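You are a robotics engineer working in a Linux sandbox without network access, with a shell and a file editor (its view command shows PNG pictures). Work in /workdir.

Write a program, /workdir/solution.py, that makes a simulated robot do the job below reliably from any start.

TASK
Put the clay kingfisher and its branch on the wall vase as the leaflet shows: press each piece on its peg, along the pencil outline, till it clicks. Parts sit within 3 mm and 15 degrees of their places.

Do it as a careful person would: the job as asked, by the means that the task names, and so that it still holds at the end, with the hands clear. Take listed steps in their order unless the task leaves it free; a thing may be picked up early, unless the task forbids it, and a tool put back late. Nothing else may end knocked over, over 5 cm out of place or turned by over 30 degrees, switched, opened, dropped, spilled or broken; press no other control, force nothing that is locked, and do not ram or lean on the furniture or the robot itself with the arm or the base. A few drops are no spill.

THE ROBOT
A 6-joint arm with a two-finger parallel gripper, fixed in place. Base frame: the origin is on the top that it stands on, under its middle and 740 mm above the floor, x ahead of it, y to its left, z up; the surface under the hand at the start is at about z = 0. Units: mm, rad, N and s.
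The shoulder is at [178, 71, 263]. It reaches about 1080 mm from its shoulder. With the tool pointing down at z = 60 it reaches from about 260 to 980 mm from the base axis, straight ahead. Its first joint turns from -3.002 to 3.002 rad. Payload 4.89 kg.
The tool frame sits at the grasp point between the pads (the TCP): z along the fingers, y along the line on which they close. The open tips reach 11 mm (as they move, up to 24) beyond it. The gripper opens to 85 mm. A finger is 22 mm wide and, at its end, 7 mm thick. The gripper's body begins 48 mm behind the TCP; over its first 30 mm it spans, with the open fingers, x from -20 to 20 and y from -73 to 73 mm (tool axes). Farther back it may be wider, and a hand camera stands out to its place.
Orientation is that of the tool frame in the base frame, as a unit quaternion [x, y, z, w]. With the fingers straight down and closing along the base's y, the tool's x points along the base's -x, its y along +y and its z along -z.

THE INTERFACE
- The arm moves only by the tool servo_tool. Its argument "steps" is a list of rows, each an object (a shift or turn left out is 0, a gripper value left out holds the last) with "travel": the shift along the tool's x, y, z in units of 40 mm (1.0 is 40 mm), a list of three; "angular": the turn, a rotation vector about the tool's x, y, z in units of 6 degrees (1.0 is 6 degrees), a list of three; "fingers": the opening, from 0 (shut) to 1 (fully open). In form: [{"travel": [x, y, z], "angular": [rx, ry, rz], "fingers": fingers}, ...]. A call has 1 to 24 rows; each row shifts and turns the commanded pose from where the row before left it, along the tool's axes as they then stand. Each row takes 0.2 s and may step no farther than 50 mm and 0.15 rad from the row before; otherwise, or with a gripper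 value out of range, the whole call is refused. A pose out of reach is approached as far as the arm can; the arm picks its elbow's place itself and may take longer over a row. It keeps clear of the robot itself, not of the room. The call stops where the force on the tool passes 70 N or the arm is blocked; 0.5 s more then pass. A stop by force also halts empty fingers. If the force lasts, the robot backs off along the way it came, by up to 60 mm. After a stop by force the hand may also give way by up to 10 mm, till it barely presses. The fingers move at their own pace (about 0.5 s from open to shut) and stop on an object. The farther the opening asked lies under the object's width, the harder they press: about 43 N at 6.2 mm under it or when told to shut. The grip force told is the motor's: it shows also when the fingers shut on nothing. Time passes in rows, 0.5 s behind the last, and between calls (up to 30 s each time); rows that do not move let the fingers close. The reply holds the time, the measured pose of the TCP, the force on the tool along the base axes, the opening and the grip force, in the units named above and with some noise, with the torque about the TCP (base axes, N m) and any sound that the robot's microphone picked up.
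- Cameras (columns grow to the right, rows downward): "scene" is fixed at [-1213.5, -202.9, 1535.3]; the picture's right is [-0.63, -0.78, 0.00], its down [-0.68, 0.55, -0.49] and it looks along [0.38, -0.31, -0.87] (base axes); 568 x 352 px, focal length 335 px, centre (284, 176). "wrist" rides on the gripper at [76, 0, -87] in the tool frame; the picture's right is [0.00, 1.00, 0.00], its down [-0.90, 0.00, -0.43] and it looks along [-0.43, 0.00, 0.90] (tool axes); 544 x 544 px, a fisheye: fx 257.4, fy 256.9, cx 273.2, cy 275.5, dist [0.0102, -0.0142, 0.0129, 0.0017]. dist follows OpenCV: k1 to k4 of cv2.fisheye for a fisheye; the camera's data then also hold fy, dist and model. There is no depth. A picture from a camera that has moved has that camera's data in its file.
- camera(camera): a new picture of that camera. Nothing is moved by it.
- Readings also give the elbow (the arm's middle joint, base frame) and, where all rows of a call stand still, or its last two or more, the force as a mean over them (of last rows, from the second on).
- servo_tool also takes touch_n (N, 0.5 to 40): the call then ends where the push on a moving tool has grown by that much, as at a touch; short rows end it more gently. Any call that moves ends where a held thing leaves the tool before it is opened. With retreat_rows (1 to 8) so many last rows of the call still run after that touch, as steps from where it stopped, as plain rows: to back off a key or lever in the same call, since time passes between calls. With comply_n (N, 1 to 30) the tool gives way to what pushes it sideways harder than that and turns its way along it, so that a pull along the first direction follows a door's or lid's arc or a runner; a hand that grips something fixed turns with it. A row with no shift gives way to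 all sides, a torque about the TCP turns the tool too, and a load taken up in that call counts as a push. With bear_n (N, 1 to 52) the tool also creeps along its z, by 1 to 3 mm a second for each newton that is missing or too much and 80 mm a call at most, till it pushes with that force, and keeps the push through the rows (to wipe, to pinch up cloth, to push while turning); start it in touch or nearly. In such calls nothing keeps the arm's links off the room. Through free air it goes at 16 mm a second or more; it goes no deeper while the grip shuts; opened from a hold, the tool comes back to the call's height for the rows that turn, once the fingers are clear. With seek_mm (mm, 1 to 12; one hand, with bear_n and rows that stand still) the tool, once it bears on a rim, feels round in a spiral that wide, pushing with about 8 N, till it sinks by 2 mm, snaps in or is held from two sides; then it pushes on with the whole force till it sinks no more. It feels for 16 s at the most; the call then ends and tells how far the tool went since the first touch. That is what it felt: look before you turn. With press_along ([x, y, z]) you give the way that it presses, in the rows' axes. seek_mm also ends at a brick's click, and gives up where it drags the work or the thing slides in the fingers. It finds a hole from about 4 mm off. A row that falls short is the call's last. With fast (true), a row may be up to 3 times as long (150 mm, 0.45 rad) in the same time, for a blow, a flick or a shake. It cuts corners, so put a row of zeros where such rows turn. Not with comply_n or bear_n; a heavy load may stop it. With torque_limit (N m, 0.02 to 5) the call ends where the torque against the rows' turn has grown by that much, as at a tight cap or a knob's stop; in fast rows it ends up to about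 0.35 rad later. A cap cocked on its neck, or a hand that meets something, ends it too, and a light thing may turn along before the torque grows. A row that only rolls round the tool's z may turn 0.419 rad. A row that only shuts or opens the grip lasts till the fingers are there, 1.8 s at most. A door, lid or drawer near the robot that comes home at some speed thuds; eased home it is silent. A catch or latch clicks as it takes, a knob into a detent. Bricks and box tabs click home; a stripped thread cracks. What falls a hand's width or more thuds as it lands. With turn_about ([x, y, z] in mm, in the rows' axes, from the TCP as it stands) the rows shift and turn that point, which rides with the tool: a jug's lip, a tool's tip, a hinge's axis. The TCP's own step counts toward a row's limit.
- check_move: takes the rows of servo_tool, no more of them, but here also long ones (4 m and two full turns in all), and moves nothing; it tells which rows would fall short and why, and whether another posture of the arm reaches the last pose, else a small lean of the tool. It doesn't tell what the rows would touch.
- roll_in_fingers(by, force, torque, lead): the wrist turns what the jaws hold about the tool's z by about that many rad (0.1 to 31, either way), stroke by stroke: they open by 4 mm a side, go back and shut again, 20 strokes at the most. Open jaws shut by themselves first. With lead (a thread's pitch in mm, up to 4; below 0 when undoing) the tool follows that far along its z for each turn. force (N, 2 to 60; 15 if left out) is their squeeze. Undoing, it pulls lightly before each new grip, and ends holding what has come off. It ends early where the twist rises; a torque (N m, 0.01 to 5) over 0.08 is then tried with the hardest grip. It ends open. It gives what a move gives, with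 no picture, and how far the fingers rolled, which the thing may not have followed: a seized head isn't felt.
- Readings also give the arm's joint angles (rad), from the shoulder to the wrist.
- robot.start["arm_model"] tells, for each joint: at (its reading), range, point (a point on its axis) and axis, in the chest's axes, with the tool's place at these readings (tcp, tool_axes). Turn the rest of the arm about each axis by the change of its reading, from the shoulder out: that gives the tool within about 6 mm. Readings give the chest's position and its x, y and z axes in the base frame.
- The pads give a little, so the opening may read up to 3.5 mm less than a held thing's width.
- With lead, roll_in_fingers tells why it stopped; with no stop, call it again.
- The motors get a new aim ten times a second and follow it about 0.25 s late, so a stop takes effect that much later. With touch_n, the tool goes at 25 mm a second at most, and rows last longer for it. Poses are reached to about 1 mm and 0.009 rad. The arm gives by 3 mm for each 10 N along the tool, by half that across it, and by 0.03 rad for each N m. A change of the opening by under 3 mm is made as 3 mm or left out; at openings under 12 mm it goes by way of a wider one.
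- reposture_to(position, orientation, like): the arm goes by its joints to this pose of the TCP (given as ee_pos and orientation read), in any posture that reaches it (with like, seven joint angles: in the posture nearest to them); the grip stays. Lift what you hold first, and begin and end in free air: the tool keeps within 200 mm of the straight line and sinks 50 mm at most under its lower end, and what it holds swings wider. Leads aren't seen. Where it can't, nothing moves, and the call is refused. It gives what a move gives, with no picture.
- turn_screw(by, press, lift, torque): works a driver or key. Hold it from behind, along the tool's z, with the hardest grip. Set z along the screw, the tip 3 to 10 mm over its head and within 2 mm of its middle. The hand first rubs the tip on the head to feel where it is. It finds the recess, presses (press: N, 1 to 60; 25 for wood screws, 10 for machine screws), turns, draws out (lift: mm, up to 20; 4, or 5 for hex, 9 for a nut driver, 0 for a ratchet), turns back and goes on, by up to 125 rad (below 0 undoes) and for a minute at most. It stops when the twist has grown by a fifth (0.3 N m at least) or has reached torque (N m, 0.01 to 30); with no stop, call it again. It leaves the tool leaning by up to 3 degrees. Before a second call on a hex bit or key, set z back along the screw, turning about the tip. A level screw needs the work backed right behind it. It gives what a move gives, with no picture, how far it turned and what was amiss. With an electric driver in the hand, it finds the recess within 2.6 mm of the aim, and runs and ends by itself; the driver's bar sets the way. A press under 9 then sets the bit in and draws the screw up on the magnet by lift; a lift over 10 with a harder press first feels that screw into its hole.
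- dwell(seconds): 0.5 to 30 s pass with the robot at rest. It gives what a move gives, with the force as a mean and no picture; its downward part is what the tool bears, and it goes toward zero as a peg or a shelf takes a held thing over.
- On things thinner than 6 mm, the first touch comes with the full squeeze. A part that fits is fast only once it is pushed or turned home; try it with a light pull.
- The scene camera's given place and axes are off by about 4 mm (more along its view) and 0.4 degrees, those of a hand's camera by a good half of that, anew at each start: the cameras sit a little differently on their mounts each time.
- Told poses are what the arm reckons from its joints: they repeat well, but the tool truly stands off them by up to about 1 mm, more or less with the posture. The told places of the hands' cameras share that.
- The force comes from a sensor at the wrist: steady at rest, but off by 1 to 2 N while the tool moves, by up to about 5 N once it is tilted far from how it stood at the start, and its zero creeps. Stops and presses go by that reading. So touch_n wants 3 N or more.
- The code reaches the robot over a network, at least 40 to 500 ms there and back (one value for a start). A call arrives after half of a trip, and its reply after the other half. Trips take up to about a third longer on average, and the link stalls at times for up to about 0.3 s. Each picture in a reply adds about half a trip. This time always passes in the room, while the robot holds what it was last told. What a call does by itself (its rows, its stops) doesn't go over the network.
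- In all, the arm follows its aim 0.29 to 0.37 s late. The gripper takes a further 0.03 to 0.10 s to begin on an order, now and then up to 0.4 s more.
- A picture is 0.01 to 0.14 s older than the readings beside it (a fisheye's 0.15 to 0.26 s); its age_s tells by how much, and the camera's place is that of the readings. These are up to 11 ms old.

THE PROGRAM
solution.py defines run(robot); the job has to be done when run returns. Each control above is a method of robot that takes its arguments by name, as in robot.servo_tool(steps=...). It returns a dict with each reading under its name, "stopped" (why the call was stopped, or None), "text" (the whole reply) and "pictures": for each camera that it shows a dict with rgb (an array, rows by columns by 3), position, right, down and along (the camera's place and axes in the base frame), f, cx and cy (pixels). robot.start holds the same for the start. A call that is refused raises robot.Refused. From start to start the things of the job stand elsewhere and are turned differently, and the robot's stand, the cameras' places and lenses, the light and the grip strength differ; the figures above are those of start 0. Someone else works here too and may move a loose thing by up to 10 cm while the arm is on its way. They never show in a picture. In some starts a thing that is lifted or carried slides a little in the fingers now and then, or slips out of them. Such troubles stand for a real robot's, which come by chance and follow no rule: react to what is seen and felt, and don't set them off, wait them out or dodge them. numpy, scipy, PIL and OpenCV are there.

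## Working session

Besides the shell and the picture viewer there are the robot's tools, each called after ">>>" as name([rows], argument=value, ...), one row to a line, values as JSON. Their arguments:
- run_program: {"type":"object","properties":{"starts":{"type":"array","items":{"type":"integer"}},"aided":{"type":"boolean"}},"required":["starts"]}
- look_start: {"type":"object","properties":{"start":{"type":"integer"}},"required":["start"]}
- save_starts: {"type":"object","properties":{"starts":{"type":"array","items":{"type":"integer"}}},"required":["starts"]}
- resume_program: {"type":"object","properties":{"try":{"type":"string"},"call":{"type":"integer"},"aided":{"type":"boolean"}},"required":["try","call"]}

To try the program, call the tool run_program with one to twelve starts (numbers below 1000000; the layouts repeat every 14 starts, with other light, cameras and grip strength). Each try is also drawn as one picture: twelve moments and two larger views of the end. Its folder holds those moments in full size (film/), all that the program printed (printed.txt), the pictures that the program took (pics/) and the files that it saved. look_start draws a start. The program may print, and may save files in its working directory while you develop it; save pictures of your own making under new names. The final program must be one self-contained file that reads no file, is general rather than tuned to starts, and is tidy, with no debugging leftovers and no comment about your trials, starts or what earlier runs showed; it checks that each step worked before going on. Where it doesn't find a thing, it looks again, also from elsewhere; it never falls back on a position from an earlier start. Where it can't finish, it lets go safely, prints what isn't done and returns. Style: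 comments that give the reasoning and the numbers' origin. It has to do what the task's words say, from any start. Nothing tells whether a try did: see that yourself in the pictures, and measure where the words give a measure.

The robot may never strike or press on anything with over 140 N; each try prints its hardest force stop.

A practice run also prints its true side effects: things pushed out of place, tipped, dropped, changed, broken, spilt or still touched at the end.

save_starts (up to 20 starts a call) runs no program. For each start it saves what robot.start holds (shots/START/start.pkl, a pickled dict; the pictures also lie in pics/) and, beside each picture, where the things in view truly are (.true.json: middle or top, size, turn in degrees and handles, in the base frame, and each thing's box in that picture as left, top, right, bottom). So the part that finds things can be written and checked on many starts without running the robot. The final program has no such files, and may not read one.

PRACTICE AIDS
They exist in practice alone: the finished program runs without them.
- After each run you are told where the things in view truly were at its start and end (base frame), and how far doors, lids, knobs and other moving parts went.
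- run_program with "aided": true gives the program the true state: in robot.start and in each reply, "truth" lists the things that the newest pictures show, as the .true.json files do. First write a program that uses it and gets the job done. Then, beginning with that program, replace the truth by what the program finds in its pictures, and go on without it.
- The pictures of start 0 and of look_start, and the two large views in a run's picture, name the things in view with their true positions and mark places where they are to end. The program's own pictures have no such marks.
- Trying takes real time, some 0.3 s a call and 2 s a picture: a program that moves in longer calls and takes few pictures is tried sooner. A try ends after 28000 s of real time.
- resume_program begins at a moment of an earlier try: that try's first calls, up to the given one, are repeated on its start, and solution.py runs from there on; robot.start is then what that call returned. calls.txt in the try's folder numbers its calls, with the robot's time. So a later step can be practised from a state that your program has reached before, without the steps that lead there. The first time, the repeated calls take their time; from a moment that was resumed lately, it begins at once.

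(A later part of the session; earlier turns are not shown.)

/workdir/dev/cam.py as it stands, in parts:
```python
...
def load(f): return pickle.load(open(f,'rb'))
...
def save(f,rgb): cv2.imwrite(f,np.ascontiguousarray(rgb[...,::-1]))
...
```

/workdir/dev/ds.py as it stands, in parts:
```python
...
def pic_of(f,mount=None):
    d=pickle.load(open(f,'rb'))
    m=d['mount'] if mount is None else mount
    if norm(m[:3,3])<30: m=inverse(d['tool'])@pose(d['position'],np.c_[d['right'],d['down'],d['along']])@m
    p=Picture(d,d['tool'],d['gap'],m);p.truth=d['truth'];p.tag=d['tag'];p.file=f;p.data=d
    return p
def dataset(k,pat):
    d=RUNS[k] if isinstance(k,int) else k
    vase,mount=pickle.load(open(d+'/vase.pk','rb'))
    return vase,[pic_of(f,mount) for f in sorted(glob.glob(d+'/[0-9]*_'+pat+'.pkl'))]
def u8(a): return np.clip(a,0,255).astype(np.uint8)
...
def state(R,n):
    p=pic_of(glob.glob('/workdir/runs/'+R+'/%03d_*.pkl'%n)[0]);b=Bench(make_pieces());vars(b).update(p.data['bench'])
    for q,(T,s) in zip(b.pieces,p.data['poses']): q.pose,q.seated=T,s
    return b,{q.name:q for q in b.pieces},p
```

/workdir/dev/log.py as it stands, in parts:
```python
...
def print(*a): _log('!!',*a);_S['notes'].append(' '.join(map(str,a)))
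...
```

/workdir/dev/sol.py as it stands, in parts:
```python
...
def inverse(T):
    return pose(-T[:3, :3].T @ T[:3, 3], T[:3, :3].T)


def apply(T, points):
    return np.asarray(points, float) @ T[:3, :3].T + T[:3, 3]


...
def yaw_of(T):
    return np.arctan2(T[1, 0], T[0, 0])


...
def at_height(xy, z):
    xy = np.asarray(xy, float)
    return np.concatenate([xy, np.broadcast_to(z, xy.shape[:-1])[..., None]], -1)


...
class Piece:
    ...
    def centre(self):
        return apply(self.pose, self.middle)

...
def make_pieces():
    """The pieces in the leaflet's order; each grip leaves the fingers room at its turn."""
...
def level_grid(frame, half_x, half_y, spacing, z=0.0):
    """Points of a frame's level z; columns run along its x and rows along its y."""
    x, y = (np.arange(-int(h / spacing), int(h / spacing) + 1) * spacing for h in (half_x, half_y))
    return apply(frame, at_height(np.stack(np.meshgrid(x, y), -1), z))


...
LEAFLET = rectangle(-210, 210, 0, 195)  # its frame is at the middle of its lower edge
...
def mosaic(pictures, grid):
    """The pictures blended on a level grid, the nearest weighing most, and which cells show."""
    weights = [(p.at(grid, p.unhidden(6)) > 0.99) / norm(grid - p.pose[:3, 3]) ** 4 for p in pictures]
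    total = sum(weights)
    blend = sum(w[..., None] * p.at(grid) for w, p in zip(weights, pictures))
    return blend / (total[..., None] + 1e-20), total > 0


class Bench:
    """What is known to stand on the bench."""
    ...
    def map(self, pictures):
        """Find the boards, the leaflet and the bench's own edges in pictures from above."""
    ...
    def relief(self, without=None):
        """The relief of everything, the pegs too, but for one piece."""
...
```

```bash
cd /workdir && cat src/70_look.py; cat dev/ds.py
```

```text
# ---------------------------------------------------------------- looking

class Eyes:
    """Takes the hand camera to where it has to look."""

    def __init__(self, arm, bench):
        self.arm, self.bench, self.home = arm, bench, arm.pose
        self.calibrated = False
        told = arm.robot.start["pictures"]["wrist"]
        self.mount = inverse(arm.pose) @ pose(told["position"], np.c_[told["right"], told["down"], told["along"]])

    def picture(self):
        data = self.arm.listen(self.arm.robot.camera(camera="wrist"))["pictures"]["wrist"]
        return Picture(data, self.arm.pose, self.arm.gap, self.mount)

    def viewpoints(self, target, distance, earlier):
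        """Tool poses that show the target clear of the fingers, the best first.

        A first view should be from straight above; further ones from well apart, for depth.
        """
        here, rated = posture_of(self.arm.pose), []
        taken = [unit(picture.pose[:3, 3] - target) for picture in earlier]
        hands = [(pointing_down((0, 0, 0), yaw, pitch) @ pose(-CAMERA[:3, 3]), pitch)
                 for yaw in around(12) for pitch in (-0.25, 0, 0.25, 0.5, 0.8)]
        sights = [(UP, 0)] + [(np.sin(lean) * heading(side) + np.cos(lean) * UP, lean)
                              for lean in (0.25, 0.5, 0.7) for side in around(12)]
        for sight, lean in sights:
            line = target + np.arange(25, distance, 5.0)[:, None] * sight
            if self.arm.relief.clearance(line, 7) < 0:
                continue
            apart = min([norm(sight - other) for other in taken], default=1)
            cost = 6 * abs(lean - (0.5 if taken else 0)) + 12 * max(0, 0.5 - apart)
            for hand, pitch in hands:
                up, aside, ahead = -sight @ (hand @ CAMERA)[:3, :3]
                T = shifted(hand, target + distance * sight)
                if 0 < up < 0.7 * ahead and abs(aside) < 0.55 * ahead and in_reach(T):
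                    effort = abs(posture_of(T) - here)[3:] @ [0.5, 0.5, 0.3]
                    rated.append((cost + effort + 0.5 * abs(pitch), T))
        return [T for _, T in sorted(rated, key=lambda pair: pair[0])]

    def look_at(self, target, distance, earlier=()):
        """A picture of the target, or None if the arm can't get a view of it."""
        if self.arm.gap < OPEN - 3:
            self.arm.set_gap(OPEN)
        hand = Hand(OPEN)
        free = (T for T in self.viewpoints(target, distance, earlier)
                if hand.room(self.arm.relief, T, 20) > 15)
        for T in islice(free, 25):
            if self.arm.can_go(T):
                self.arm.travel(T, margin=30)
                return self.picture()
        return None

    def find_vase(self):
        """Find the vase by its shape and confirm it by its pencil lines.

        Nothing may be known of the room yet, so the hand looks round from where it began, leaves
        that place only for the vase, and stays higher than the leaflet's 265 mm on the way.
        """
        arm, bench, high = self.arm, self.bench, 330.0
        for pitch, roll in product((0, -0.3), (0, 1.6, -1.6, 2.7)):
            lookout = pointing_down([*self.home[:2, 3], high], posture_of(self.home)[0] + np.pi + roll, pitch)
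            if not in_reach(lookout):
                continue
            arm.move(raised(arm.pose, high - arm.pose[2, 3]))
            arm.travel(lookout)
            vase, match = spot_vase(self.picture())
            if match < 0.1:
                continue
            over = pointing_down([*vase[:2, 3], high], np.arctan2(vase[1, 3], vase[0, 3]) + np.pi)
            over = shifted(over, -70 * over[:3, 0])  # the camera over it, not the fingers
            if not in_reach(over):
                continue
            arm.travel(over)
            vase, match = spot_vase(self.picture())
            if match < 0.3 or norm(vase[:2, 3] - over[:2, 3]) > 220:
                continue
            close = camera_at(apply(vase, [0, -10, FACE]), 160, yaw_of(vase) - np.pi / 2, 0.4)
            arm.travel(shifted(close, (high - close[2, 3]) * UP))
            arm.travel(close)
            vase[2, 3] = 0 if bench.vase is None else bench.vase[2, 3]
            if self.confirm_vase(vase):
                return
        raise Trouble("the vase wasn't found")

    def confirm_vase(self, vase):
        """Note the vase's pose if its pencil lines show about where they should; tells if they do."""
        picture, fits = self.picture(), []
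        # Till it is calibrated, the camera may sit far enough off along its view to change the scale.
        for depth in (0,) if self.calibrated else range(-12, 13, 3):
            mount = self.mount @ pose(depth * UP)
            picture.pose = picture.tool @ mount
            fits.append((mount, *track_vase(picture, vase, self.bench.pieces, 20, 6)))
        mount, vase, agreeing = max(fits, key=lambda fit: fit[2])
        if agreeing < 0.25:  # about 0.7 if right and 0.1 if wrong
            return False
        self.mount = mount
        self.bench.place_vase(vase)
        self.arm.relief = self.bench.relief()
        return True

    def calibrate(self):
        """Learn the camera's mount and the vase's exact pose from all round; tells if that worked."""
        arm, bench, pictures = self.arm, self.bench, []
        middle = apply(bench.vase, [0, -25, FACE])
        for degrees, pitch in ((-90, 0.3), (-90, 0.9), (20, 0.3), (-40, 0), (-90, -0.3), (-140, 0.5),
                               (-200, 0.1), (-270, 0)):
            T = camera_at(middle, 165, yaw_of(bench.vase) + np.radians(degrees), pitch)
            if in_reach(T) and arm.can_go(T):
                arm.travel(T)
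                pictures.append(self.picture())
        if len(pictures) < 3:
            return False
        mount, vase, misfit = fit_mount(pictures, self.mount, bench.vase, bench.pieces)
        if misfit < 0.25:  # a good fit leaves 0.1 mm
            self.mount, bench.vase, self.calibrated = mount, vase, True
        return self.calibrated

    def survey(self):
        """Map the bench round the vase and note where the pieces lie."""
        bench, pictures = self.bench, []
        for x, y in ((0, -200), (-310, -200), (-310, 60), (0, 30), (290, 60), (290, -200)):
            place = apply(bench.vase, [x, y, 30])
            for share in (0, 0.2, 0.4):  # where the arm can't get, look from nearer the vase
                picture = self.look_at(place + share * (apply(bench.vase, [0, -150, 30]) - place), 260)
                if picture is not None:
                    pictures.append(picture)
                    break
        bench.map(pictures)
        bench.spot(pictures, bench.pieces, 0.25)
        self.arm.relief = bench.relief()

    def get_bearings(self):
        self.arm.relief = self.bench.relief()
        for _ in range(3):
            try:
                self.find_vase()
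                if self.calibrate():
                    return self.survey()
            except Trouble as trouble:
                print(trouble)
        raise Trouble("the vase couldn't be measured")

    def search(self, piece):
        """Pictures of where a piece was last known, from three sides, and then of the whole bench.

        With each comes how plainly the piece must show in it to be worth a closer look.
        """
        bench, near = self.bench, []
        start = here = bench.vase[:3, 3] if piece.last_known is None else piece.last_known
        ground = min(self.arm.relief.under(start, 20), FACE)
        for _ in range(3):
            if picture := self.look_at(np.r_[start[:2], ground + THICK], 180, near):
                near.append(picture)
                yield picture, 0.3 - 0.06 * len(near)
        places = level_grid(bench.vase, 600, 330, 150).reshape(-1, 3)
        places = [place for place in places if bench.inset(place) > 20]
        while places:
            here = places.pop(np.argmin(norm(places - here) + norm(places - start)))
            ground = self.arm.relief.under(here, 20)
            if ground < FACE + 3 * THICK and (picture := self.look_at(here + (ground + THICK) * UP, 200)):
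                yield picture, 0.22

    def measure(self, piece):
        """Look from three sides where the piece is thought to be; tells whether it lies there."""
        bench, pictures = self.bench, []
        place = piece.last_known = piece.centre
        self.arm.relief = bench.relief()
        while len(pictures) < 4 and (picture := self.look_at(place, 150, pictures)
                                     or self.look_at(place, 210, pictures)):
            pictures.append(picture)
            if len(pictures) == 1:  # it may have been moved since
                piece.pose = None
                bench.spot(pictures, [piece], 0.1)
                if piece.pose is None:
                    break
                if norm(piece.centre - place) > 40:
                    return False
            if len(pictures) >= 3:
                ground = np.r_[piece.centre[:2], apply(piece.pose, piece.points)[:, 2].min()]
                T, merit = measure_piece(pictures, piece, ground)
                plain = max(presence(picture, piece, T) for picture in pictures)
                if plain > 0.25 and (merit > 0.58 or len(pictures) == 4 and merit + plain > 0.75):
                    piece.pose = at_rest(pictures, piece, T, bench.relief(without=piece))
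                    return True
        piece.refuted.append(place)
        piece.pose = None
        return False

    def locate(self, piece):
        """Find the piece and measure how it lies."""
        views, piece.refuted = self.search(piece), []
        self.arm.relief = self.bench.relief()
        for _ in range(12):
            while piece.pose is None:
                picture, least = next(views, (None, None))
                if picture is None:
                    raise DeadEnd("it wasn't found")
                self.bench.spot([picture], [piece], least)
            if self.measure(piece):
                return
        raise DeadEnd("it couldn't be made out")


import sys,glob,pickle,os
sys.path.insert(0,'/workdir/dev')
from sol import *
import sol
from cam import save,tile
RUNS={}
for d in sorted(glob.glob('/workdir/runs/01[01]_start*')):
    RUNS[int(d.split('start')[1])%14]=d
def pic_of(f,mount=None):
    d=pickle.load(open(f,'rb'))
    m=d['mount'] if mount is None else mount
    if norm(m[:3,3])<30: m=inverse(d['tool'])@pose(d['position'],np.c_[d['right'],d['down'],d['along']])@m
    p=Picture(d,d['tool'],d['gap'],m);p.truth=d['truth'];p.tag=d['tag'];p.file=f;p.data=d
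    return p
def dataset(k,pat):
    d=RUNS[k] if isinstance(k,int) else k
    vase,mount=pickle.load(open(d+'/vase.pk','rb'))
    return vase,[pic_of(f,mount) for f in sorted(glob.glob(d+'/[0-9]*_'+pat+'.pkl'))]
def u8(a): return np.clip(a,0,255).astype(np.uint8)
NAMES={'body':'clay kingfisher body','head':'clay kingfisher head','tail':'clay kingfisher tail','beak':'clay kingfisher beak','eye':'clay kingfisher eye','wing':'clay kingfisher wing','twig':'short clay twig','branch':'long clay branch','yellow leaf':'yellow clay leaf','green leaf':'green clay leaf','flower':'pink clay flower','fish':'clay fish'}
SHORT={v:k for k,v in NAMES.items()}
def closeups(k):
    """list of (short name, truth, pictures)"""
    vase,P=dataset(k,'p[01]*');out=[]
    for tag in sorted({p.tag for p in P}):
        Q=[p for p in P if p.tag==tag];w=tag.split();name=' '.join(w[1:-2]);xy=np.array(w[-2:],float)
        ts=[min([t for t in q.truth if t['name']==name],key=lambda t:norm(t['centre'][:2]-xy),default=None) for q in Q]
        if any(t is None or norm(t['centre'][:2]-xy)>3 for t in ts): continue
        out.append((SHORT[name],ts[0],Q))
    return vase,out
def kit(): return {('flower' if 'flower' in p.name else p.name):p for p in make_pieces()}
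def true_pose(pc,t):
    o=pc.outline;c=np.r_[(o.max(0)+o.min(0))/2,0]
    return pose([*t['centre'][:2],t['foot_top_z'][0]],np.radians(t['yaw'])*UP)@pose(-c)
def allclose(ks=range(14)):
    for k in ks:
        vase,C=closeups(k)
        for n,t,Q in C: yield k,vase,n,t,Q
np.set_printoptions(suppress=True,linewidth=200,legacy='1.25')
def crop(p,c,half,size=260,curves=(),dots=None):
    d=unit(c-p.pose[:3,3]);r=unit(np.cross(d,UP+[1e-3,0,0]));u=np.cross(d,r)
    a=(np.arange(size)+.5)/size*2*half-half
    g=c+a[None,:,None]*r+a[:,None,None]*u
    im=u8(cv2.remap(p.rgb,p.project(g).astype(np.float32),None,cv2.INTER_CUBIC)).copy()
    D=norm(c-p.pose[:3,3])
    for P,col in zip(curves,((255,0,0),(0,255,255),(255,255,0))):
        s=P-p.pose[:3,3];uv=(np.c_[s@r,s@u]/(s@d)[:,None]*D+half)/(2*half)*size-.5
        for q in uv: cv2.circle(im,(int(q[0]*16),int(q[1]*16)),12,col,-1,cv2.LINE_AA,4)
    return im
def state(R,n):
    p=pic_of(glob.glob('/workdir/runs/'+R+'/%03d_*.pkl'%n)[0]);b=Bench(make_pieces());vars(b).update(p.data['bench'])
    for q,(T,s) in zip(b.pieces,p.data['poses']): q.pose,q.seated=T,s
    return b,{q.name:q for q in b.pieces},p
```

```bash
cd /workdir && W=150 dev/lg 019_start32 flower | tail -40; cat dev/log.py
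```

```text
  merit 0.73 [0.94, 0.91, 0.9]
  located [ 724.8 -557.7   18. ] tilt 0 yaw -58 ('err', array([ 0.1, -0.2,  0. ]), 0, -58.0)
  took width 23.7 gap 23.6 hold 0.75 tilt 0 held [ 0.2  0.5 26.1] [-29. 178.  -0.]
  inhand 0.6137611707972269 [0.82 0.39 0.26 0.4  0.16] [-0.6 -0.2 -0.1] [-0.  0.  0.]
  vase [-0.6 -0.2  0. ] [0. 0. 0.] 0.96
  push 20  [-0.4  0.3  1.5] [-0. -0.  0.] -> [-0.9 -0.1  0.4] [-0. -0.  0.] 11
  merit 0.68 [0.94, 0.91, 0.67]
  located [ 772.5 -550.4   18. ] tilt 0 yaw 49 ('err', array([-0.2, -0. ,  0. ]), 0, 50.0)
  took width 23.7 gap 23.6 hold 0.75 tilt 0 held [-0.2 -0.5 26. ] [ 28. 178.   0.]
  inhand 3.8001977179423334 [0.77 0.27 0.79 0.26 0.68] [ 3.6 -1.1 -0.1] [ 0.  1. -0.]
!! lower flower: it has slid in the fingers
recover lower flower
lay_down lower flower
  merit 0.81 [0.91, 0.9, 0.86]
  located [ 345.3 -487.     6. ] tilt 0 yaw -41 ('err', array([-0.3, -0.3,  0. ]), 0, 30.0)
  took width 23.7 gap 23.6 hold 0.75 tilt 0 held [-0.3 -0.5 26.6] [ -28. -178.    0.]
  inhand 0.2960794010515285 [0.71 0.67 0.28 0.35 0.18] [ 0.1  0.3 -0. ] [ 0. -0.  0.]
  vase [ 0.1 -0.3  0. ] [0. 0. 0.] 0.96
  push 20  [0.2 0.1 1.3] [ 0. -0.  0.] -> [-0.3  0.3  0.2] [ 0. -0.  0.] 12
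  merit 0.76 [0.85, 0.74, 0.8]
  located [ 435.1 -723.3    6. ] tilt 0 yaw -139 ('err', array([-1.3, -0.6,  0. ]), 0, 5.0)
move_to_better_place upper flower
drag_clear upper flower
!! upper flower: the fingers can't get at it
  merit 0.73 [0.85, 0.72, 0.78]
  located [ 434.4 -723.4    6. ] tilt 0 yaw -139 ('err', array([-2. , -0.8,  0. ]), 0, 5.0)
move_to_better_place upper flower
drag_clear upper flower
!! upper flower: the fingers can't get at it
  merit 0.69 [0.81, 0.77, 0.77]
  located [ 434.5 -723.1    6. ] tilt 0 yaw -139 ('err', array([-1.9, -0.5,  0. ]), 0, 5.0)
move_to_better_place upper flower
drag_clear upper flower
!! upper flower: the fingers can't get at it
!! Not on the vase: upper flower


# ======== dev logging
import pickle, time, traceback
_NAMES={'body':'clay kingfisher body','head':'clay kingfisher head','tail':'clay kingfisher tail','beak':'clay kingfisher beak','eye':'clay kingfisher eye','wing':'clay kingfisher wing','twig':'short clay twig','branch':'long clay branch','yellow leaf':'yellow clay leaf','green leaf':'green clay leaf','fish':'clay fish'}
_S=dict(n=0,truth=[],tag='x',vase=None,notes=[]);_LOG=open('log.txt','w')
np.set_printoptions(suppress=True,linewidth=200,legacy='1.25')
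def _log(*a): _print(*a,file=_LOG,flush=True)
_print=print
def print(*a): _log('!!',*a);_S['notes'].append(' '.join(map(str,a)))
def _picture(self):
    rep=self.arm.listen(self.arm.robot.camera(camera="wrist"));d=dict(rep["pictures"]["wrist"])
    _S['truth']=rep.get('truth') or []
    d.update(tool=self.arm.pose,gap=self.arm.gap,mount=self.mount,truth=_S['truth'],tag=_S['tag'],vase=self.bench.vase,held=_S['job'].held,bench={k:v for k,v in vars(self.bench).items() if k!='pieces'},poses=[(p.pose,p.seated) for p in self.bench.pieces])
    pickle.dump(d,open(f'{_S["n"]:03d}_{_S["tag"].replace(" ","-")}.pkl','wb'));_log('    pic',_S['n'],'ee_pos' in rep and (np.array(rep['ee_pos'])-self.arm.pose[:3,3]).round(1));_S['n']+=1
    return Picture(d,self.arm.pose,self.arm.gap,self.mount)
Eyes.picture=_picture
_sv=Arm.servo
def _servo(self,rows,**o):
    r=_sv(self,rows,**o);rep=self.reply
    ex=[l for l in rep['text'].splitlines() if l.startswith(('heard','the tool went')) or 'reach' in l]
    _log('      %.1f'%rep['time_s'],len(rows),o or '',self.pose[:3,3].round(1),'F',self.force.round(0),'gap',self.gap,ex or '',(rep['stopped'] or '')[:70])
    if not r and not o: _log('      posture',posture_of(self.pose).round(2),rep.get('joint angles'))
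    return r
Arm.servo=_servo
def _true(piece,near):
    L=[t for t in _S['truth'] if t['name']==_NAMES.get(piece.name,'pink clay flower')]
    return min(L,key=lambda t:norm(t['centre']-near),default=None)
def _box(piece): return np.r_[(piece.outline.max(0)+piece.outline.min(0))/2,6]
def _d(T): return f'{T[:3,3].round(1)} {np.degrees(turn_of(T)).round(0)}'
def _after(C,name,fn):
    f=getattr(C,name)
    def g(self,*a,**k):
        j=_S['job'];pre=(None if j.held is None else j.held.copy(),j.bench.vase);r=f(self,*a,**k);fn(j,a,r,pre);return r
    setattr(C,name,g)
def _loc(j,a,r,pre):
    piece=a[0];t=_true(piece,piece.centre);_S['piece']=piece
    _log('  located',piece.centre.round(1),'tilt %.0f yaw %.0f'%tuple(np.degrees([tilt_of(piece.pose),yaw_of(piece.pose)])),t and ('err',(apply(piece.pose,_box(piece))-t['centre']).round(1),t['tilt'],t['yaw']))
_after(Eyes,'locate',_loc)
_after(Job,'look_in_hand',lambda j,a,r,pre:_log('  inhand',r,np.round(_S['shares'][-5:],2),_d(inverse(pre[0])@j.held)))
_after(Job,'take',lambda j,a,r,pre:r and _log('  took width %.1f gap %.1f hold %.2f'%(a[1].width,j.arm.gap,a[1].hold),'tilt %.0f'%np.degrees(np.pi-tilt_of(j.arm.pose)),'held',_d(j.held)))
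_pu=Arm.push
def _push(self,n,**o):
    j=_S['job'];at=lambda:j.held is not None and _d(inverse(j.bench.vase@_S['piece'].seat)@self.pose@j.held)
    b=at();_pu(self,n,**o);_log('  push',n,o or '',b,'->',at(),self.snaps)
    if o: _S['seeks']=_S.get('seeks',[])+[_S['piece'].name]
Arm.push=_push
_fe=fit_edges
def fit_edges(*a,**k):
    r=_fe(*a,**k);_S['shares']=_S.get('shares',[])[-5:]+[r[1]];return r
_tv=track_vase
def track_vase(p,v,*a):
    r=_tv(p,v,*a);_log('  vase',_d(inverse(v)@r[0]),'%.2f'%r[1]);return r
def _wrap(C,name):
    f=getattr(C,name)
    def g(self,*a,**k):
        _S['tag']=a[0].name+' '+name if a and isinstance(a[0],Piece) else name
        _log(name,a[0].name if a and isinstance(a[0],Piece) else '');r=f(self,*a,**k);return r
    setattr(C,name,g)
for _n in 'mount lay_down move_to_better_place line_up drag_clear press_home recover mend'.split(): _wrap(Job,_n)
for _n in 'find_vase survey measure locate'.split(): _wrap(Eyes,_n)
_mp=measure_piece
def measure_piece(P,piece,g):
    T,m=_mp(P,piece,g);_log('  merit %.2f'%m,[round(presence(p,piece,T),2) for p in P]);return T,m
_init=Job.__init__
def _i(self,robot): _init(self,robot);_S['job']=self
Job.__init__=_i
_run=run
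def run(robot):
    t0=time.process_time()
    try: _run(robot)
    except Exception: _log(traceback.format_exc());_print(traceback.format_exc()[-500:])
    j=_S['job'];_print('NOT SEATED',[p.name for p in j.bench.pieces if not p.seated],'t',j.arm.reply['time_s'],'cpu',round(time.process_time()-t0),'pics',_S['n'],'seeks',_S.get('seeks'),[n[:60] for n in _S['notes'] if 'DROP' not in n and 'slipped' not in n][:6])
```

```bash
cd /workdir && ls runs/019_start32/*.pkl | tail -3; cat > /tmp/a.py <<'E'
from ds import *
fs=sorted(glob.glob('/workdir/runs/019_start32/*.pkl'));n=int(os.path.basename(fs[-1])[:3])
b,P,p=state('019_start32',n)
q=P['upper flower'];print(q.centre,b.top.round(),b.vase[:3,3],np.degrees(yaw_of(b.vase)))
R=b.relief(without=q)
print([ (k,v.centre.round()) for k,v in P.items() if v.pose is not None and not v.seated])
print([ (B[:3,3].round(),np.degrees(yaw_of(B)).round()) for B in b.boards], b.leaflet[:3,3])
print([(t['name'],np.round(t['centre']),t['yaw']) for t in p.truth if 'clay' not in t['name']])
im=u8(np.clip(R.heights,0,100)*2.5)[::-1]
im=cv2.cvtColor(im,cv2.COLOR_GRAY2RGB).copy()
c=(q.centre[:2]-R.CORNER).astype(int);cv2.circle(im,(int(c[0]),int(2600-c[1])),12,(255,0,0),-1)
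save(cv2.resize(im[1100:],None,fx=.4,fy=.4,interpolation=cv2.INTER_AREA),'/tmp/o.png') if 0 else cv2.imwrite('/tmp/o.png',cv2.resize(im[1100:,:,::-1],None,fx=.4,fy=.4,interpolation=cv2.INTER_AREA))
E
dev/py /tmp/a.py
```

```text
runs/019_start32/116_upper-flower-measure.pkl
runs/019_start32/117_upper-flower-measure.pkl
runs/019_start32/118_upper-flower-measure.pkl
[ 434.80494109 -722.37583104    5.97219578] [[ -339.   167.]
 [  325. -1146.]
 [ 1088.  -761.]
 [  424.   553.]] [ 481.52234019 -309.20437634   -0.11430796] -47.7921895483933
[('upper flower', array([ 435., -722.,    6.]))]
[(array([ 695., -520.,   -0.]), -45.0), (array([ 293., -117.,   -0.]), -45.0)] [ 243.5558827  -810.33487191    0.        ]
[('terracotta wall vase', array([ 483., -309.,   26.]), -48.0), ('foliage ware board', array([ 696., -520.,    6.]), -45.0)]
```

View /tmp/o.png

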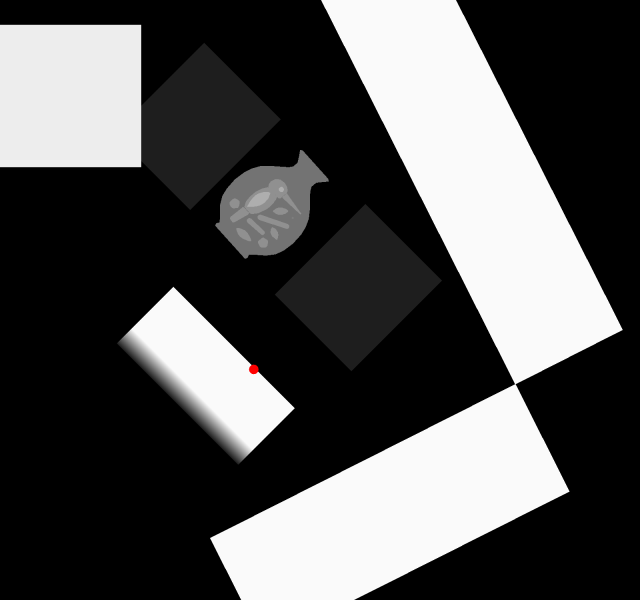

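```bash
cd /workdir; cat dev/t_spot.py; cat src/10_kit.py | cut -c1-150 | head -150; ls runs
```

```text
from ds import *
for k in range(int(sys.argv[1]),14,2):
    vase,P=dataset(k,'survey');B=Bench(make_pieces());B.vase=vase;B.map(P)
    TT=[t for p in P for t in p.truth];B.spot(P,B.pieces,.25);bad=[]
    for pc in B.pieces:
        C=np.array([t['centre'] for t in TT if t['name']==NAMES['flower' if 'flower' in pc.name else pc.name]]+[[0,0,0]])
        if pc.pose is None or norm((C-pc.centre)[:,:2]).min()>9: bad.append((pc.name,pc.pose is not None))
    print(k,bad,end='; ')
"""Press the clay kingfisher relief onto the pegs of the wall vase.

The hand camera finds the vase, is calibrated on the vase's pencil lines and maps
the bench. Then each piece, in the leaflet's order, is measured from several sides,
laid flat and face up if it isn't, carried over its peg and pressed till it snaps.
Lengths are in mm, angles in rad unless named degrees, poses are 4 x 4 matrices.
"""
from functools import cache, cached_property
from itertools import islice, product

import cv2
import numpy as np
from scipy import ndimage
from scipy.optimize import least_squares
from scipy.spatial.transform import Rotation

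UP = np.array([0.0, 0.0, 1.0])


class Trouble(Exception):
    """A step didn't work out; the message says which."""


class DeadEnd(Trouble):
    """Trying the same again at once wouldn't help."""


# ---------------------------------------------------------------- geometry

def pose(position=(0, 0, 0), turn=(0, 0, 0)):
    """A pose from a position and a rotation vector or matrix."""
    T = np.eye(4)
    T[:3, :3] = turn if np.ndim(turn) == 2 else cv2.Rodrigues(np.array(turn, float))[0]
    T[:3, 3] = position
    return T


def inverse(T):
    return pose(-T[:3, :3].T @ T[:3, 3], T[:3, :3].T)


def apply(T, points):
    return np.asarray(points, float) @ T[:3, :3].T + T[:3, 3]


def shifted(T, by):
    return pose(by) @ T


def turn_of(T):
    return Rotation.from_matrix(T[:3, :3]).as_rotvec()


def yaw_of(T):
    return np.arctan2(T[1, 0], T[0, 0])


def tilt_of(T):
    return np.arccos(np.clip(T[2, 2], -1, 1))


def norm(v):
    return np.sqrt((np.asarray(v, float) ** 2).sum(-1))


def unit(v):
    return v / (norm(v)[..., None] + 1e-12)


def turn_between(a, b):
    """The least turn that takes one unit vector to another."""
    return unit(np.cross(a, b)) * np.arccos(np.clip(a @ b, -1, 1))


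def heading(angle):
    """Level unit vectors at these angles from x."""
    return np.stack([np.cos(angle), np.sin(angle), 0 * angle], -1)


def around(count):
    return np.arange(count) * 2 * np.pi / count


def at_height(xy, z):
    xy = np.asarray(xy, float)
    return np.concatenate([xy, np.broadcast_to(z, xy.shape[:-1])[..., None]], -1)


def hull_of(points):
    """Indices of the convex hull of 2D points, anticlockwise when y is up."""
    return cv2.convexHull(points.astype(np.float32), returnPoints=False)[:, 0]


def along_outline(outline, spacing):
    """Evenly spaced points on an anticlockwise outline, and their outward normals."""
    closed = np.vstack([outline, outline[:1]])
    run_length = np.r_[0, np.cumsum(norm(np.diff(closed, axis=0)))]

    def point(s):
        return np.stack([np.interp(s % run_length[-1], run_length, c) for c in closed.T], -1)

    s = np.linspace(0, run_length[-1], int(run_length[-1] / spacing), endpoint=False)
    tangent = unit(point(s + 0.3) - point(s - 0.3))
    return point(s), np.c_[tangent[:, 1], -tangent[:, 0]]


# ---------------------------------------------------------------- the kit
# The vase's frame lies on the bench under its middle, with y toward its neck. The
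# outlines and pegs were measured on the vase's face in rectified close pictures
# (to about 0.2 mm); each piece has the shape of its pencil outline.

def cut_oval(centre, radii, degrees, low, high):
    """An oval, trimmed to the box from low to high."""
    rim = apply(pose(turn=np.radians(degrees) * UP), heading(around(60)) * [*radii, 0])
    rim = np.clip(rim[:, :2] + centre, low, high)
    return rim[hull_of(rim)]


def round_bar(*discs):
    """The hull of some discs, each given as x, y, radius."""
    rim = np.vstack([heading(around(24))[:, :2] * r + [x, y] for x, y, r in discs])
    return rim[hull_of(rim)]


def leaf_shape(blunt, sharp, half_width):
    """A pointed oval that is widest a little nearer to its blunt end."""
    t = np.linspace(0, 1, 21)[:, None]
    axis = np.subtract(sharp, blunt)
    side = unit(axis[::-1] * [-1, 1]) * half_width * np.abs(np.sin(np.pi * t ** 0.89)) ** 0.86
    return np.vstack([(blunt + t * axis - side)[:-1], (blunt + t * axis + side)[:0:-1]])


def blossom(centre):
    angle = around(40)
    return centre + heading(angle)[:, :2] * (10.6 + 1.8 * np.abs(np.cos(2.5 * angle)))[:, None]


FACE = 46.0  # height of the vase's flat face
BOARD_HEIGHT = 12.0
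PEG = 5.0  # height of a peg
THICK, WALL = 12.0, 8.3  # height of a piece and of its upright wall
VASE_SIDE = np.array([(55, -144), (58, -138), (54, -130), (64, -120), (85, -100), (98, -80),
                      (105, -60), (108, -30), (105, 0), (99, 20), (89, 40), (72, 60), (50, 80),
                      (40, 90), (34, 100), (34, 115), (45, 130), (53, 140), (48, 144)], float)
VASE_OUTLINE = np.vstack([VASE_SIDE, VASE_SIDE[::-1] * [-1, 1]])


class Piece:
    """A clay piece. Its frame sits at the mouth of its hole, with the vase's axes when seated."""

002_start3
003_start3
004_start4
006_start10
007_start18
008_start18
009_start14
009_start18
010_start14
010_start16
010_start18
010_start25
011_start15
011_start19
011_start20
011_start24
011_start26
011_start27
011_start3
011_start7
011_start8
011_start9
018_start15
018_start19
018_start24
018_start26
019_start29
019_start31
019_start32
019_start33
019_start34
019_start36
019_start39
019_start40
```

```bash
cd /workdir && cat src/30_camera.py; sed -n 150,230p src/10_kit.py
```

```text
# ---------------------------------------------------------------- the hand camera

class Picture:
    """A fisheye picture; mount is the camera's pose in the tool frame."""

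    def __init__(self, data, tool, gap, mount):
        self.rgb = data["rgb"].astype(np.float32)
        self.tool, self.pose = tool, tool @ mount
        self.focal = np.array([data["f"], data["fy"]])
        self.centre = np.array([data["cx"], data["cy"]]) - 0.5  # from pixel edges to indices
        self.distortion = np.r_[np.asarray(data["dist"])[::-1], 1]
        ahead = [box for box in hand_boxes(gap) if box[:, 2].max() > -75]  # of the lens
        self.hand = np.any([self.covered_by(apply(tool, box)) for box in ahead], 0)
        self.clear = self.unhidden(2).astype(np.float32)

    def project(self, points):
        local = (np.asarray(points, float) - self.pose[:3, 3]) @ self.pose[:3, :3]
        off_axis = norm(local[..., :2]) + 1e-9
        angle = np.arctan2(off_axis, local[..., 2])
        bent = angle * np.polyval(self.distortion, np.minimum(angle, 1.4) ** 2)
        return self.centre + self.focal * local[..., :2] * (bent / off_axis)[..., None]

    def faces(self, point):
        return unit(point - self.pose[:3, 3]) @ self.pose[:3, 2] > 0.4

    def rays(self, pixels):
        flat = (pixels - self.centre) / self.focal
        angle = bent = norm(flat)
        for _ in range(5):
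            angle = bent / np.polyval(self.distortion, angle ** 2)
        return at_height(unit(flat) * np.sin(angle)[..., None], np.cos(angle)) @ self.pose[:3, :3].T

    def on_level(self, pixels, z):
        """Where these pixels' rays meet the level z."""
        rays, eye = self.rays(pixels), self.pose[:3, 3]
        return eye + rays * ((z - eye[2]) / rays[..., 2])[..., None]

    def covered_by(self, points):
        """The pixels that a convex thing covers."""
        pixels = self.project(points)
        return filled(self.rgb.shape[:2], pixels[hull_of(pixels)])

    def unhidden(self, spare):
        """The pixels inside the lens's circle and at least so many pixels off the hand."""
        rows, columns = np.indices(self.hand.shape)
        in_circle = np.hypot(columns - self.centre[0], rows - self.centre[1]) < 1.1 * self.focal[0]
        return in_circle & ~grown(self.hand, spare)

    @cached_property
    def edges(self):
        """Each pixel's edge as a complex number: up to 1 long, at twice its normal's angle."""
        shade = cv2.GaussianBlur(shades(self.rgb), (0, 0), 0.7)
        down, right = np.gradient(shade, axis=(0, 1))
        squares = (right + 1j * down) ** 2
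        return ndimage.gaussian_filter(squares.sum(-1) / (abs(squares).sum(-1) + 0.035 ** 2), 0.7)

    def at(self, points, image=None):
        """The picture, or an image made from it, read off at an array of points in the room."""
        return read_off(self.rgb if image is None else image, self.project(points))


def read_off(image, pixels):
    return cv2.remap(image.astype(np.float32, copy=False), pixels.astype(np.float32), None,
                     cv2.INTER_LINEAR)


def grown(mask, by):
    """A mask widened by so many pixels, or narrowed if that is below zero."""
    return (cv2.dilate if by > 0 else cv2.erode)(mask.astype(np.uint8), disc(abs(by))) > 0


def level_grid(frame, half_x, half_y, spacing, z=0.0):
    """Points of a frame's level z; columns run along its x and rows along its y."""
    x, y = (np.arange(-int(h / spacing), int(h / spacing) + 1) * spacing for h in (half_x, half_y))
    return apply(frame, at_height(np.stack(np.meshgrid(x, y), -1), z))


def tints(rgb):
    """Log red over green and log green over blue, which shade changes little."""
    log = np.log(rgb + 6)
    return log[..., 0] - log[..., 1], log[..., 1] - log[..., 2]


def shades(rgb):
    """Both tints and, weighted down because shadows change it most, the log brightness."""
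    return np.stack([*tints(rgb), 0.4 * np.log(rgb.sum(-1) + 30)], -1)


def ramp(value, zero, one):
    return np.clip((value - zero) / (one - zero), 0, 1)


def match_outline(grid, within, without, outline, yaws):
    """The pose on the bench that gathers most of one score inside an outline and of another
    round it, and its match. Scores and match run from -1 to 1; yaws count from the grid's x."""
    step = grid[0, 1] - grid[0, 0]
    half = int(norm(outline).max() / norm(step)) + 7
    best = (None, -np.inf)
    for yaw in yaws:
        cells = apply(pose(turn=yaw * UP), at_height(outline, 0))[:, :2] / norm(step)
        inside = filled((2 * half + 1,) * 2, cells + half)
        ring = grown(inside, 5) & ~inside
        match = sum(share * cv2.filter2D(image.astype(np.float32), -1, mask / mask.sum())
                    for share, image, mask in ((0.65, within, inside), (0.35, without, ring)))
        if match.max() > best[1]:
            where = grid.reshape(-1, 3)[match.argmax()] * [1, 1, 0]
            best = (pose(where, (np.arctan2(step[1], step[0]) + yaw) * UP), match.max())
    return best


def camera_at(target, distance, yaw, pitch=0.0):
    """The tool pose from which the camera's axis meets the target at this distance."""
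    T = pointing_down(target, yaw, pitch)
    return T @ pose(-apply(CAMERA, distance * UP))


# ---------------------------------------------------------------- finding the vase

def spot_vase(picture):
    """The vase's rough pose, as the orange shape with bare bench round it, and the match."""
    grid = level_grid(pose([600, 0, 0]), 700, 1000, 4.0, FACE / 2)
    red, green = tints(picture.at(grid))
    seen = picture.at(grid, picture.unhidden(14))
    warm = ramp(red + green, 0.15, 0.35) * ramp(red, -0.02, 0.04)
    orange = ramp(red, 0.1, 0.35) * ramp(green, 0.3, 0.7)
    return match_outline(grid, seen * (warm + orange - 1), seen * (1 - 2 * warm),
                         VASE_OUTLINE, around(120))


def pencil_lines(pieces):
    """Points and normals of the outlines still in sight, but for those that run side by side."""
    lines = [(p, *along_outline(p.outline + p.seat[:2, 3], 1.5)) for p in pieces if not p.carrier]
    points, normals = [], []
    for piece, own, outward in lines:
        others = np.vstack([line for other, line, _ in lines if other is not piece])
        alone = (norm(own[:, None] - others).min(1) > 3) & (not piece.seated)
        points.append(own[alone])
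        normals.append(outward[alone])
    return at_height(np.vstack(points), FACE), at_height(np.vstack(normals), 0)


def bare_clay(picture, things=()):
    """The pixels that show bare terracotta, clear of the hand and of these convex things."""
    bare = (sum(tints(picture.rgb)) > 0.45) & picture.unhidden(4)
    for points in things:
        bare &= ~picture.covered_by(points)
    return grown(bare, -2)


def match_lines(picture, bare, vase, points, reach, turns):
    """The vase's pose within this reach and these turns that best lays its lines on dark pixels."""
    shade = cv2.GaussianBlur(np.log(picture.rgb[..., :2].sum(-1) + 12), (0, 0), 0.6)
    dip = cv2.morphologyEx(shade, cv2.MORPH_BLACKHAT, np.ones((5, 5)))
    dip = np.minimum(dip, 0.08)  # about a pencil line's contrast; pegs count no more than that
    spacing, half = 0.5, 120
    dark = picture.at(level_grid(vase, half + reach, half + reach, spacing, FACE),
                      (dip - cv2.GaussianBlur(dip, (0, 0), 3)) * bare)
    best = (-np.inf, None)
    for yaw in turns:
        drawing = np.zeros((int(2 * half / spacing) + 1,) * 2, np.float32)
        cells = np.rint((apply(pose(turn=yaw * UP), points) + half) / spacing).astype(int)
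        drawing[cells[:, 1], cells[:, 0]] = 1 / len(points)
        _, value, _, cell = cv2.minMaxLoc(cv2.matchTemplate(dark, drawing, cv2.TM_CCORR))
        if value > best[0]:
            best = (value, vase @ pose([*(np.array(cell) * spacing - reach), 0], yaw * UP))
    return best[1]


def measure_lines(picture, bare, vase, points, normals, reach):
    """Which points have a thin dark line within reach across them, and at which pixels."""
    across = np.arange(-reach - 1, reach + 1.01, 0.1)
    tangents = np.cross(UP, normals)
    strips = [apply(vase, (points + a * tangents)[:, None] + across[:, None] * normals[:, None])
              for a in (-0.6, 0, 0.6)]
    shade = np.log(np.mean([picture.at(strip)[..., :2].sum(-1) for strip in strips], 0) + 12)
    shade = ndimage.gaussian_filter1d(shade, 2.5, axis=1)
    dip = (shade[:, :-20] + shade[:, 20:]) / 2 - shade[:, 10:-10]
    index, each = dip.argmax(1), np.arange(len(points))
    depth = np.minimum(shade[each, index], shade[each, index + 20]) - shade[each, index + 10]
    found = ((depth > 0.012) & (index > 0) & (index < dip.shape[1] - 1)
             & (picture.at(strips[1], bare).min(1) > 0.5))
    return found, picture.project(strips[1][each, index + 10])[found]


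def line_errors(picture, vase, points, normals, pixels):
    seen = apply(inverse(vase), picture.on_level(pixels, vase[2, 3] + FACE))
    return ((seen - points) * normals).sum(1)


def track_vase(picture, vase, pieces, reach, degrees, *load):
    """The vase's pose from its pencil lines in one picture, and the share of them that agree."""
    points, normals = pencil_lines(pieces)
    seated = [apply(vase @ piece.seat, piece.points) for piece in pieces if piece.seated]
    bare = bare_clay(picture, [*seated, *load])
    vase = match_lines(picture, bare, vase, points, reach, np.radians(range(-degrees, degrees + 1)))
    found, pixels = measure_lines(picture, bare, vase, points, normals, 1.2)

    def moved(x):
        return vase @ pose([x[0], x[1], 0], x[2] / 100 * UP)

    def errors(x):
        return np.r_[line_errors(picture, moved(x), points[found], normals[found], pixels), 0.3 * x]

    fit = least_squares(errors, np.zeros(3), loss="cauchy", f_scale=0.2)
    in_sight = picture.at(apply(vase, points)[None], bare).sum()
    return moved(fit.x), (abs(fit.fun[:-3]) < 0.3).sum() / max(in_sight, 40)


def fit_mount(pictures, mount, vase, pieces):
    """The camera's mount and the vase's pose that explain the lines from all sides, and the misfit.

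    The told mount is off by some mm, more than a peg forgives; as the hand turns, its error
    turns along while the vase stays, so the two can be told apart. The arm's own error differs
    with its posture, so each picture may also shift by a few tenths.
    """
    points, normals = pencil_lines(pieces)
    bare = [bare_clay(picture) for picture in pictures]
    apparent = [track_vase(picture, vase, pieces, 14, 1)[0] for picture in pictures]

    def unpack(x):
        return mount @ pose(x[:3], x[3:6] / 500), vase @ pose(x[6:9], x[9] / 100 * UP)

    def errors(x):
        (mounted, placed), parts = unpack(x), [0.05 * x[:10], 0.4 * x[10:]]
        for picture, shift, (found, pixels) in zip(pictures, x[10:].reshape(-1, 3), sightings):
            picture.pose = shifted(picture.tool @ mounted, shift)
            parts.append(line_errors(picture, placed, points[found], normals[found], pixels))
        return np.concatenate(parts)

    x = np.zeros(10 + 3 * len(pictures))
    for reach in (2.5, 1.5, 0.8):
        sightings = [measure_lines(*view, points, normals, reach) for view in zip(pictures, bare, apparent)]
        x = least_squares(errors, x, loss="soft_l1", f_scale=0.15, max_nfev=30).x
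        misfit = np.median(abs(errors(x)))
        apparent = [unpack(x)[1]] * len(pictures)
    return *unpack(x), misfit



    def __init__(self, name, colour, peg, outline, across, grip=(0, 0, 0),
                 symmetry=1, aside=(0, 0), carrier=None):
        self.name, self.colour, self.symmetry = name, colour, symmetry
        self.seat = pose([*peg, FACE + (THICK if carrier else 0)])  # in the vase's frame
        self.outline = outline - peg
        self.across = heading(np.radians(across))  # the jaws close along this line
        self.grip = np.array(grip, float)  # through this point; its z makes the hold shallower
        self.aside = np.array([*aside, 0.0])  # the way away from a neighbour that it abuts
        self.carrier = carrier  # the piece that bears its peg, if the vase doesn't
        self.middle = np.r_[along_outline(self.outline, 1)[0].mean(0), THICK / 2]
        self.radius = norm(self.outline - self.middle[:2]).max()
        # An upright wall under a rounded shoulder: its corners, and points all over its skin.
        profile = [(0, 1), (WALL, 1), (10.2, 0.93), (11.5, 0.76), (THICK, 0.5)]
        self.points = self.rings(self.outline, profile)
        self.skin = self.rings(along_outline(self.outline, 1)[0], profile + [(z, 1) for z in range(1, 8)])
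        self.pose = None  # where it was last seen
        self.last_known = None  # a point to begin a search at
        self.refuted = []  # places where it seemed to be but wasn't
        self.tried = []  # grips that have been tried on it
        self.dragged = []  # and shifts
        self.seated = False

    def rings(self, outline, profile):
        return np.vstack([at_height(size * outline + (1 - size) * self.middle[:2], z) for z, size in profile])

    @property
    def centre(self):
        return apply(self.pose, self.middle)

    def covers(self, point):
        """Whether the point is under the piece, or within 2 mm of that."""
        plan = apply(self.pose, self.points)[:, :2].astype(np.float32)
        return cv2.pointPolygonTest(plan[hull_of(plan)], point[:2].tolist(), True) > -2


def make_pieces():
    """The pieces in the leaflet's order; each grip leaves the fingers room at its turn."""
    def flower(name, peg, across, **more):
        return Piece(name, "pink", peg, blossom(peg), across, symmetry=5, **more)

    return [
        Piece("body", "orange", (-23.4, -17.1),
              cut_oval((-25.25, -16.75), (24.95, 46.75), -8.8, (-60, -58.5), (10, 18.2)),
              -8.8, grip=(-1.8, 0.3, 0)),
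        Piece("head", "blue", (-20.6, 36.1),
              cut_oval((-18.6, 34.25), (24.9, 21.75), 1, (-50, 19.5), (3.5, 60)),
              0, grip=(0.6, -1.2, 0), aside=(0, 1)),
        Piece("tail", "teal", (-34.8, -79.7),
              round_bar((-40.0, -64.0, 4.0), (-25.4, -63.9, 4.0), (-34.1, -101.9, 3.9),
                        (-41.5, -100.9, 3.9)), -7.5, grip=(-0.6, -4.5, 0), aside=(0, -1)),
        Piece("beak", "black", (17.4, 35.3),
              round_bar((5.9, 41.8, 1.0), (5.9, 28.9, 1.0), (64.4, 34.2, 1.7)),
              89, grip=(6, 0, 0), aside=(1, 0)),
        Piece("eye", "black", (-11.6, 39.3), round_bar((-11.6, 39.3, 6.0)), 0,
              symmetry=12, carrier="head"),
        Piece("wing", "blue", (-29.7, -16.7), leaf_shape((-24.1, 12.9), (-36.7, -52.1), 13.45),
              -11, carrier="body"),
        Piece("twig", "brown", (13.8, -70.4),
              round_bar((-7.1, -72.4, 6.2), (36.9, -68.2, 5.4)), 95.5),
        Piece("branch", "brown", (33.6, -30.5),
              round_bar((4.8, -46.5, 6.55), (66.35, -12.25, 5.35)), 119),
        Piece("yellow leaf", "yellow", (58.6, -47.3),
              leaf_shape((43.1, -41.8), (74.15, -52.7), 8.45), 70.6, grip=(3.3, -1.2, 0)),
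        Piece("green leaf", "green", (27.5, 1.6),
              leaf_shape((14.6, -12.7), (40.4, 15.9), 8.85), 138),
        flower("left flower", (-63.85, -70.75), 108),
        flower("lower flower", (56.8, -84.0), 72),
        # One finger has to stay above the tip of the green leaf.
        flower("upper flower", (60.3, 12.6), 0, grip=(0, 0, 3), aside=(1, 0)),
        Piece("fish", "white", (9.3, -106.2),
              leaf_shape((-14.9, -108.85), (33.5, -103.45), 9.4), 96.4),
    ]
```

```bash
cd /workdir && cat > dev/t_map.py <<'E'
from ds import *
import json
def truth_of(start):
    for k in glob.glob('/workdir/shots/*'):
        if int(os.path.basename(k))%14==start%14:
            out=[]
            for f in glob.glob(k+'/pics/*.true.json'):
                j=json.load(open(f));out+=j if isinstance(j,list) else j.get('things',[])
            return out
    return []
ims=[]
for d in sorted(glob.glob('/workdir/runs/'+sys.argv[1]+'_start*')):
    st=int(d.split('start')[1]);P=[pic_of(f) for f in sorted(glob.glob(d+'/[0-9]*_survey.pkl'))]
    if not P: continue
    if os.path.exists(d+'/vase.pk'): vase,P=dataset(d,'survey')
    else: vase=P[0].data['vase']
    B=Bench(make_pieces());B.vase=vase;B.map(P)
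    L=inverse(vase)@B.leaflet
    T=[t for p in P for t in p.truth if 'leaflet' in t['name']]
    top=apply(inverse(vase),at_height(B.top,0))[:,:2]
    print(st,st%14,len(B.boards),L[:2,3].round(),np.degrees(yaw_of(L)).round(),T and (apply(inverse(B.leaflet),T[0]['centre']).round(),round(T[0]['yaw']-np.degrees(yaw_of(vase)))),top.round().astype(int).tolist())
    g=level_grid(vase,900,600,5,6);rgb,seen=mosaic(P,g);im=u8(rgb).copy()
    cv2.polylines(im,[((top+[900,600])/5).astype(np.int32)],True,(255,0,0),1)
    cv2.polylines(im,[((apply(L,at_height(LEAFLET,0))[:,:2]+[900,600])/5).astype(np.int32)],True,(255,255,0),1)
    ims.append(im[::-1])
while len(ims)%4: ims.append(0*ims[0])
cv2.imwrite('/tmp/o.png',np.vstack([np.hstack(ims[i:i+4]) for i in range(0,len(ims),4)])[...,::-1])
E
dev/py dev/t_map.py '01[019]'
```

```text
14 0 2 [  0. 172.] -0.0 (array([ -0.,  93., 133.]), 0) [[-744, -409], [601, -403], [597, 371], [-747, 365]]
16 2 2 [  4. 168.] -0.0 (array([  1.,  97., 133.]), 0) [[-495, 366], [-499, -404], [598, -409], [601, 361]]
18 4 2 [  4. 176.] 1.0 [] [[-498, -432], [633, -370], [591, 411], [-541, 349]]
25 11 2 [-20. 176.] -1.0 (array([  3.,  97., 133.]), -1) [[-672, -404], [596, -410], [600, 370], [-668, 377]]
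15 1 2 [  4. 176.] -3.0 (array([  3.,  98., 133.]), -2) [[-571, -373], [588, -433], [628, 339], [-531, 399]]
19 5 2 [-16. 176.] -0.0 (array([  2.,  97., 133.]), 0) [[-576, -396], [580, -396], [580, 371], [-576, 371]]
20 6 2 [ 24. 168.] -2.0 (array([  5.,  98., 133.]), -2) [[-593, -387], [588, -429], [616, 342], [-566, 384]]
24 10 2 [ -4. 164.] -3.0 (array([  2.,  98., 133.]), -2) [[-745, -386], [575, -431], [602, 342], [-719, 387]]
26 12 2 [-12. 168.] 1.0 (array([ -1.,  95., 133.]), 1) [[-774, -427], [605, -407], [593, 373], [-786, 352]]
27 13 2 [-16. 176.] 2.0 (array([  2.,  94., 133.]), 2) [[-588, -420], [602, -382], [577, 391], [-613, 352]]
3 3 2 [ 20. 180.] -2.0 (array([ -1.,  94., 133.]), -2) [[-529, -390], [601, -424], [625, 357], [-505, 392]]
7 7 2 [ -4. 172.] 0.0 (array([  1.,  94., 133.]), 0) [[-700, -409], [601, -401], [597, 371], [-705, 364]]
8 8 2 [ -4. 168.] -0.0 (array([ -0.,  97., 133.]), 0) [[-744, -408], [596, -408], [596, 363], [-744, 363]]
9 9 2 [ -4. 172.] 0.0 (array([  5.,  94., 133.]), 0) [[-724, -404], [600, -404], [600, 367], [-724, 367]]
29 1 2 [  8. 176.] -1.0 (array([  1.,  99., 133.]), -2) [[-776, -368], [589, -425], [622, 350], [-743, 408]]
31 3 2 [ 16. 180.] -2.0 (array([  3.,  95., 133.]), -2) [[-544, -389], [601, -426], [626, 356], [-518, 393]]
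32 4 2 [ 212. -512.] 3.0 [] [[-904, -290], [516, -676], [741, 149], [-680, 535]]
33 5 2 [-16. 176.] 0.0 (array([  1.,  96., 133.]), 0) [[-776, -396], [580, -396], [580, 371], [-776, 371]]
34 6 2 [ 24. 168.] -2.0 (array([  4.,  98., 133.]), -2) [[-548, -388], [589, -428], [617, 342], [-521, 382]]
36 8 2 [ -4. 168.] 0.0 (array([  1.,  97., 133.]), 0) [[-800, -408], [596, -408], [596, 363], [-800, 363]]
39 11 2 [-20. 176.] -0.0 (array([  2.,  96., 133.]), -1) [[-592, -404], [600, -404], [600, 371], [-592, 371]]
40 12 2 [-12. 168.] 0.0 (array([ -0.,  95., 133.]), 1) [[-800, -417], [602, -411], [599, 367], [-803, 360]]
```

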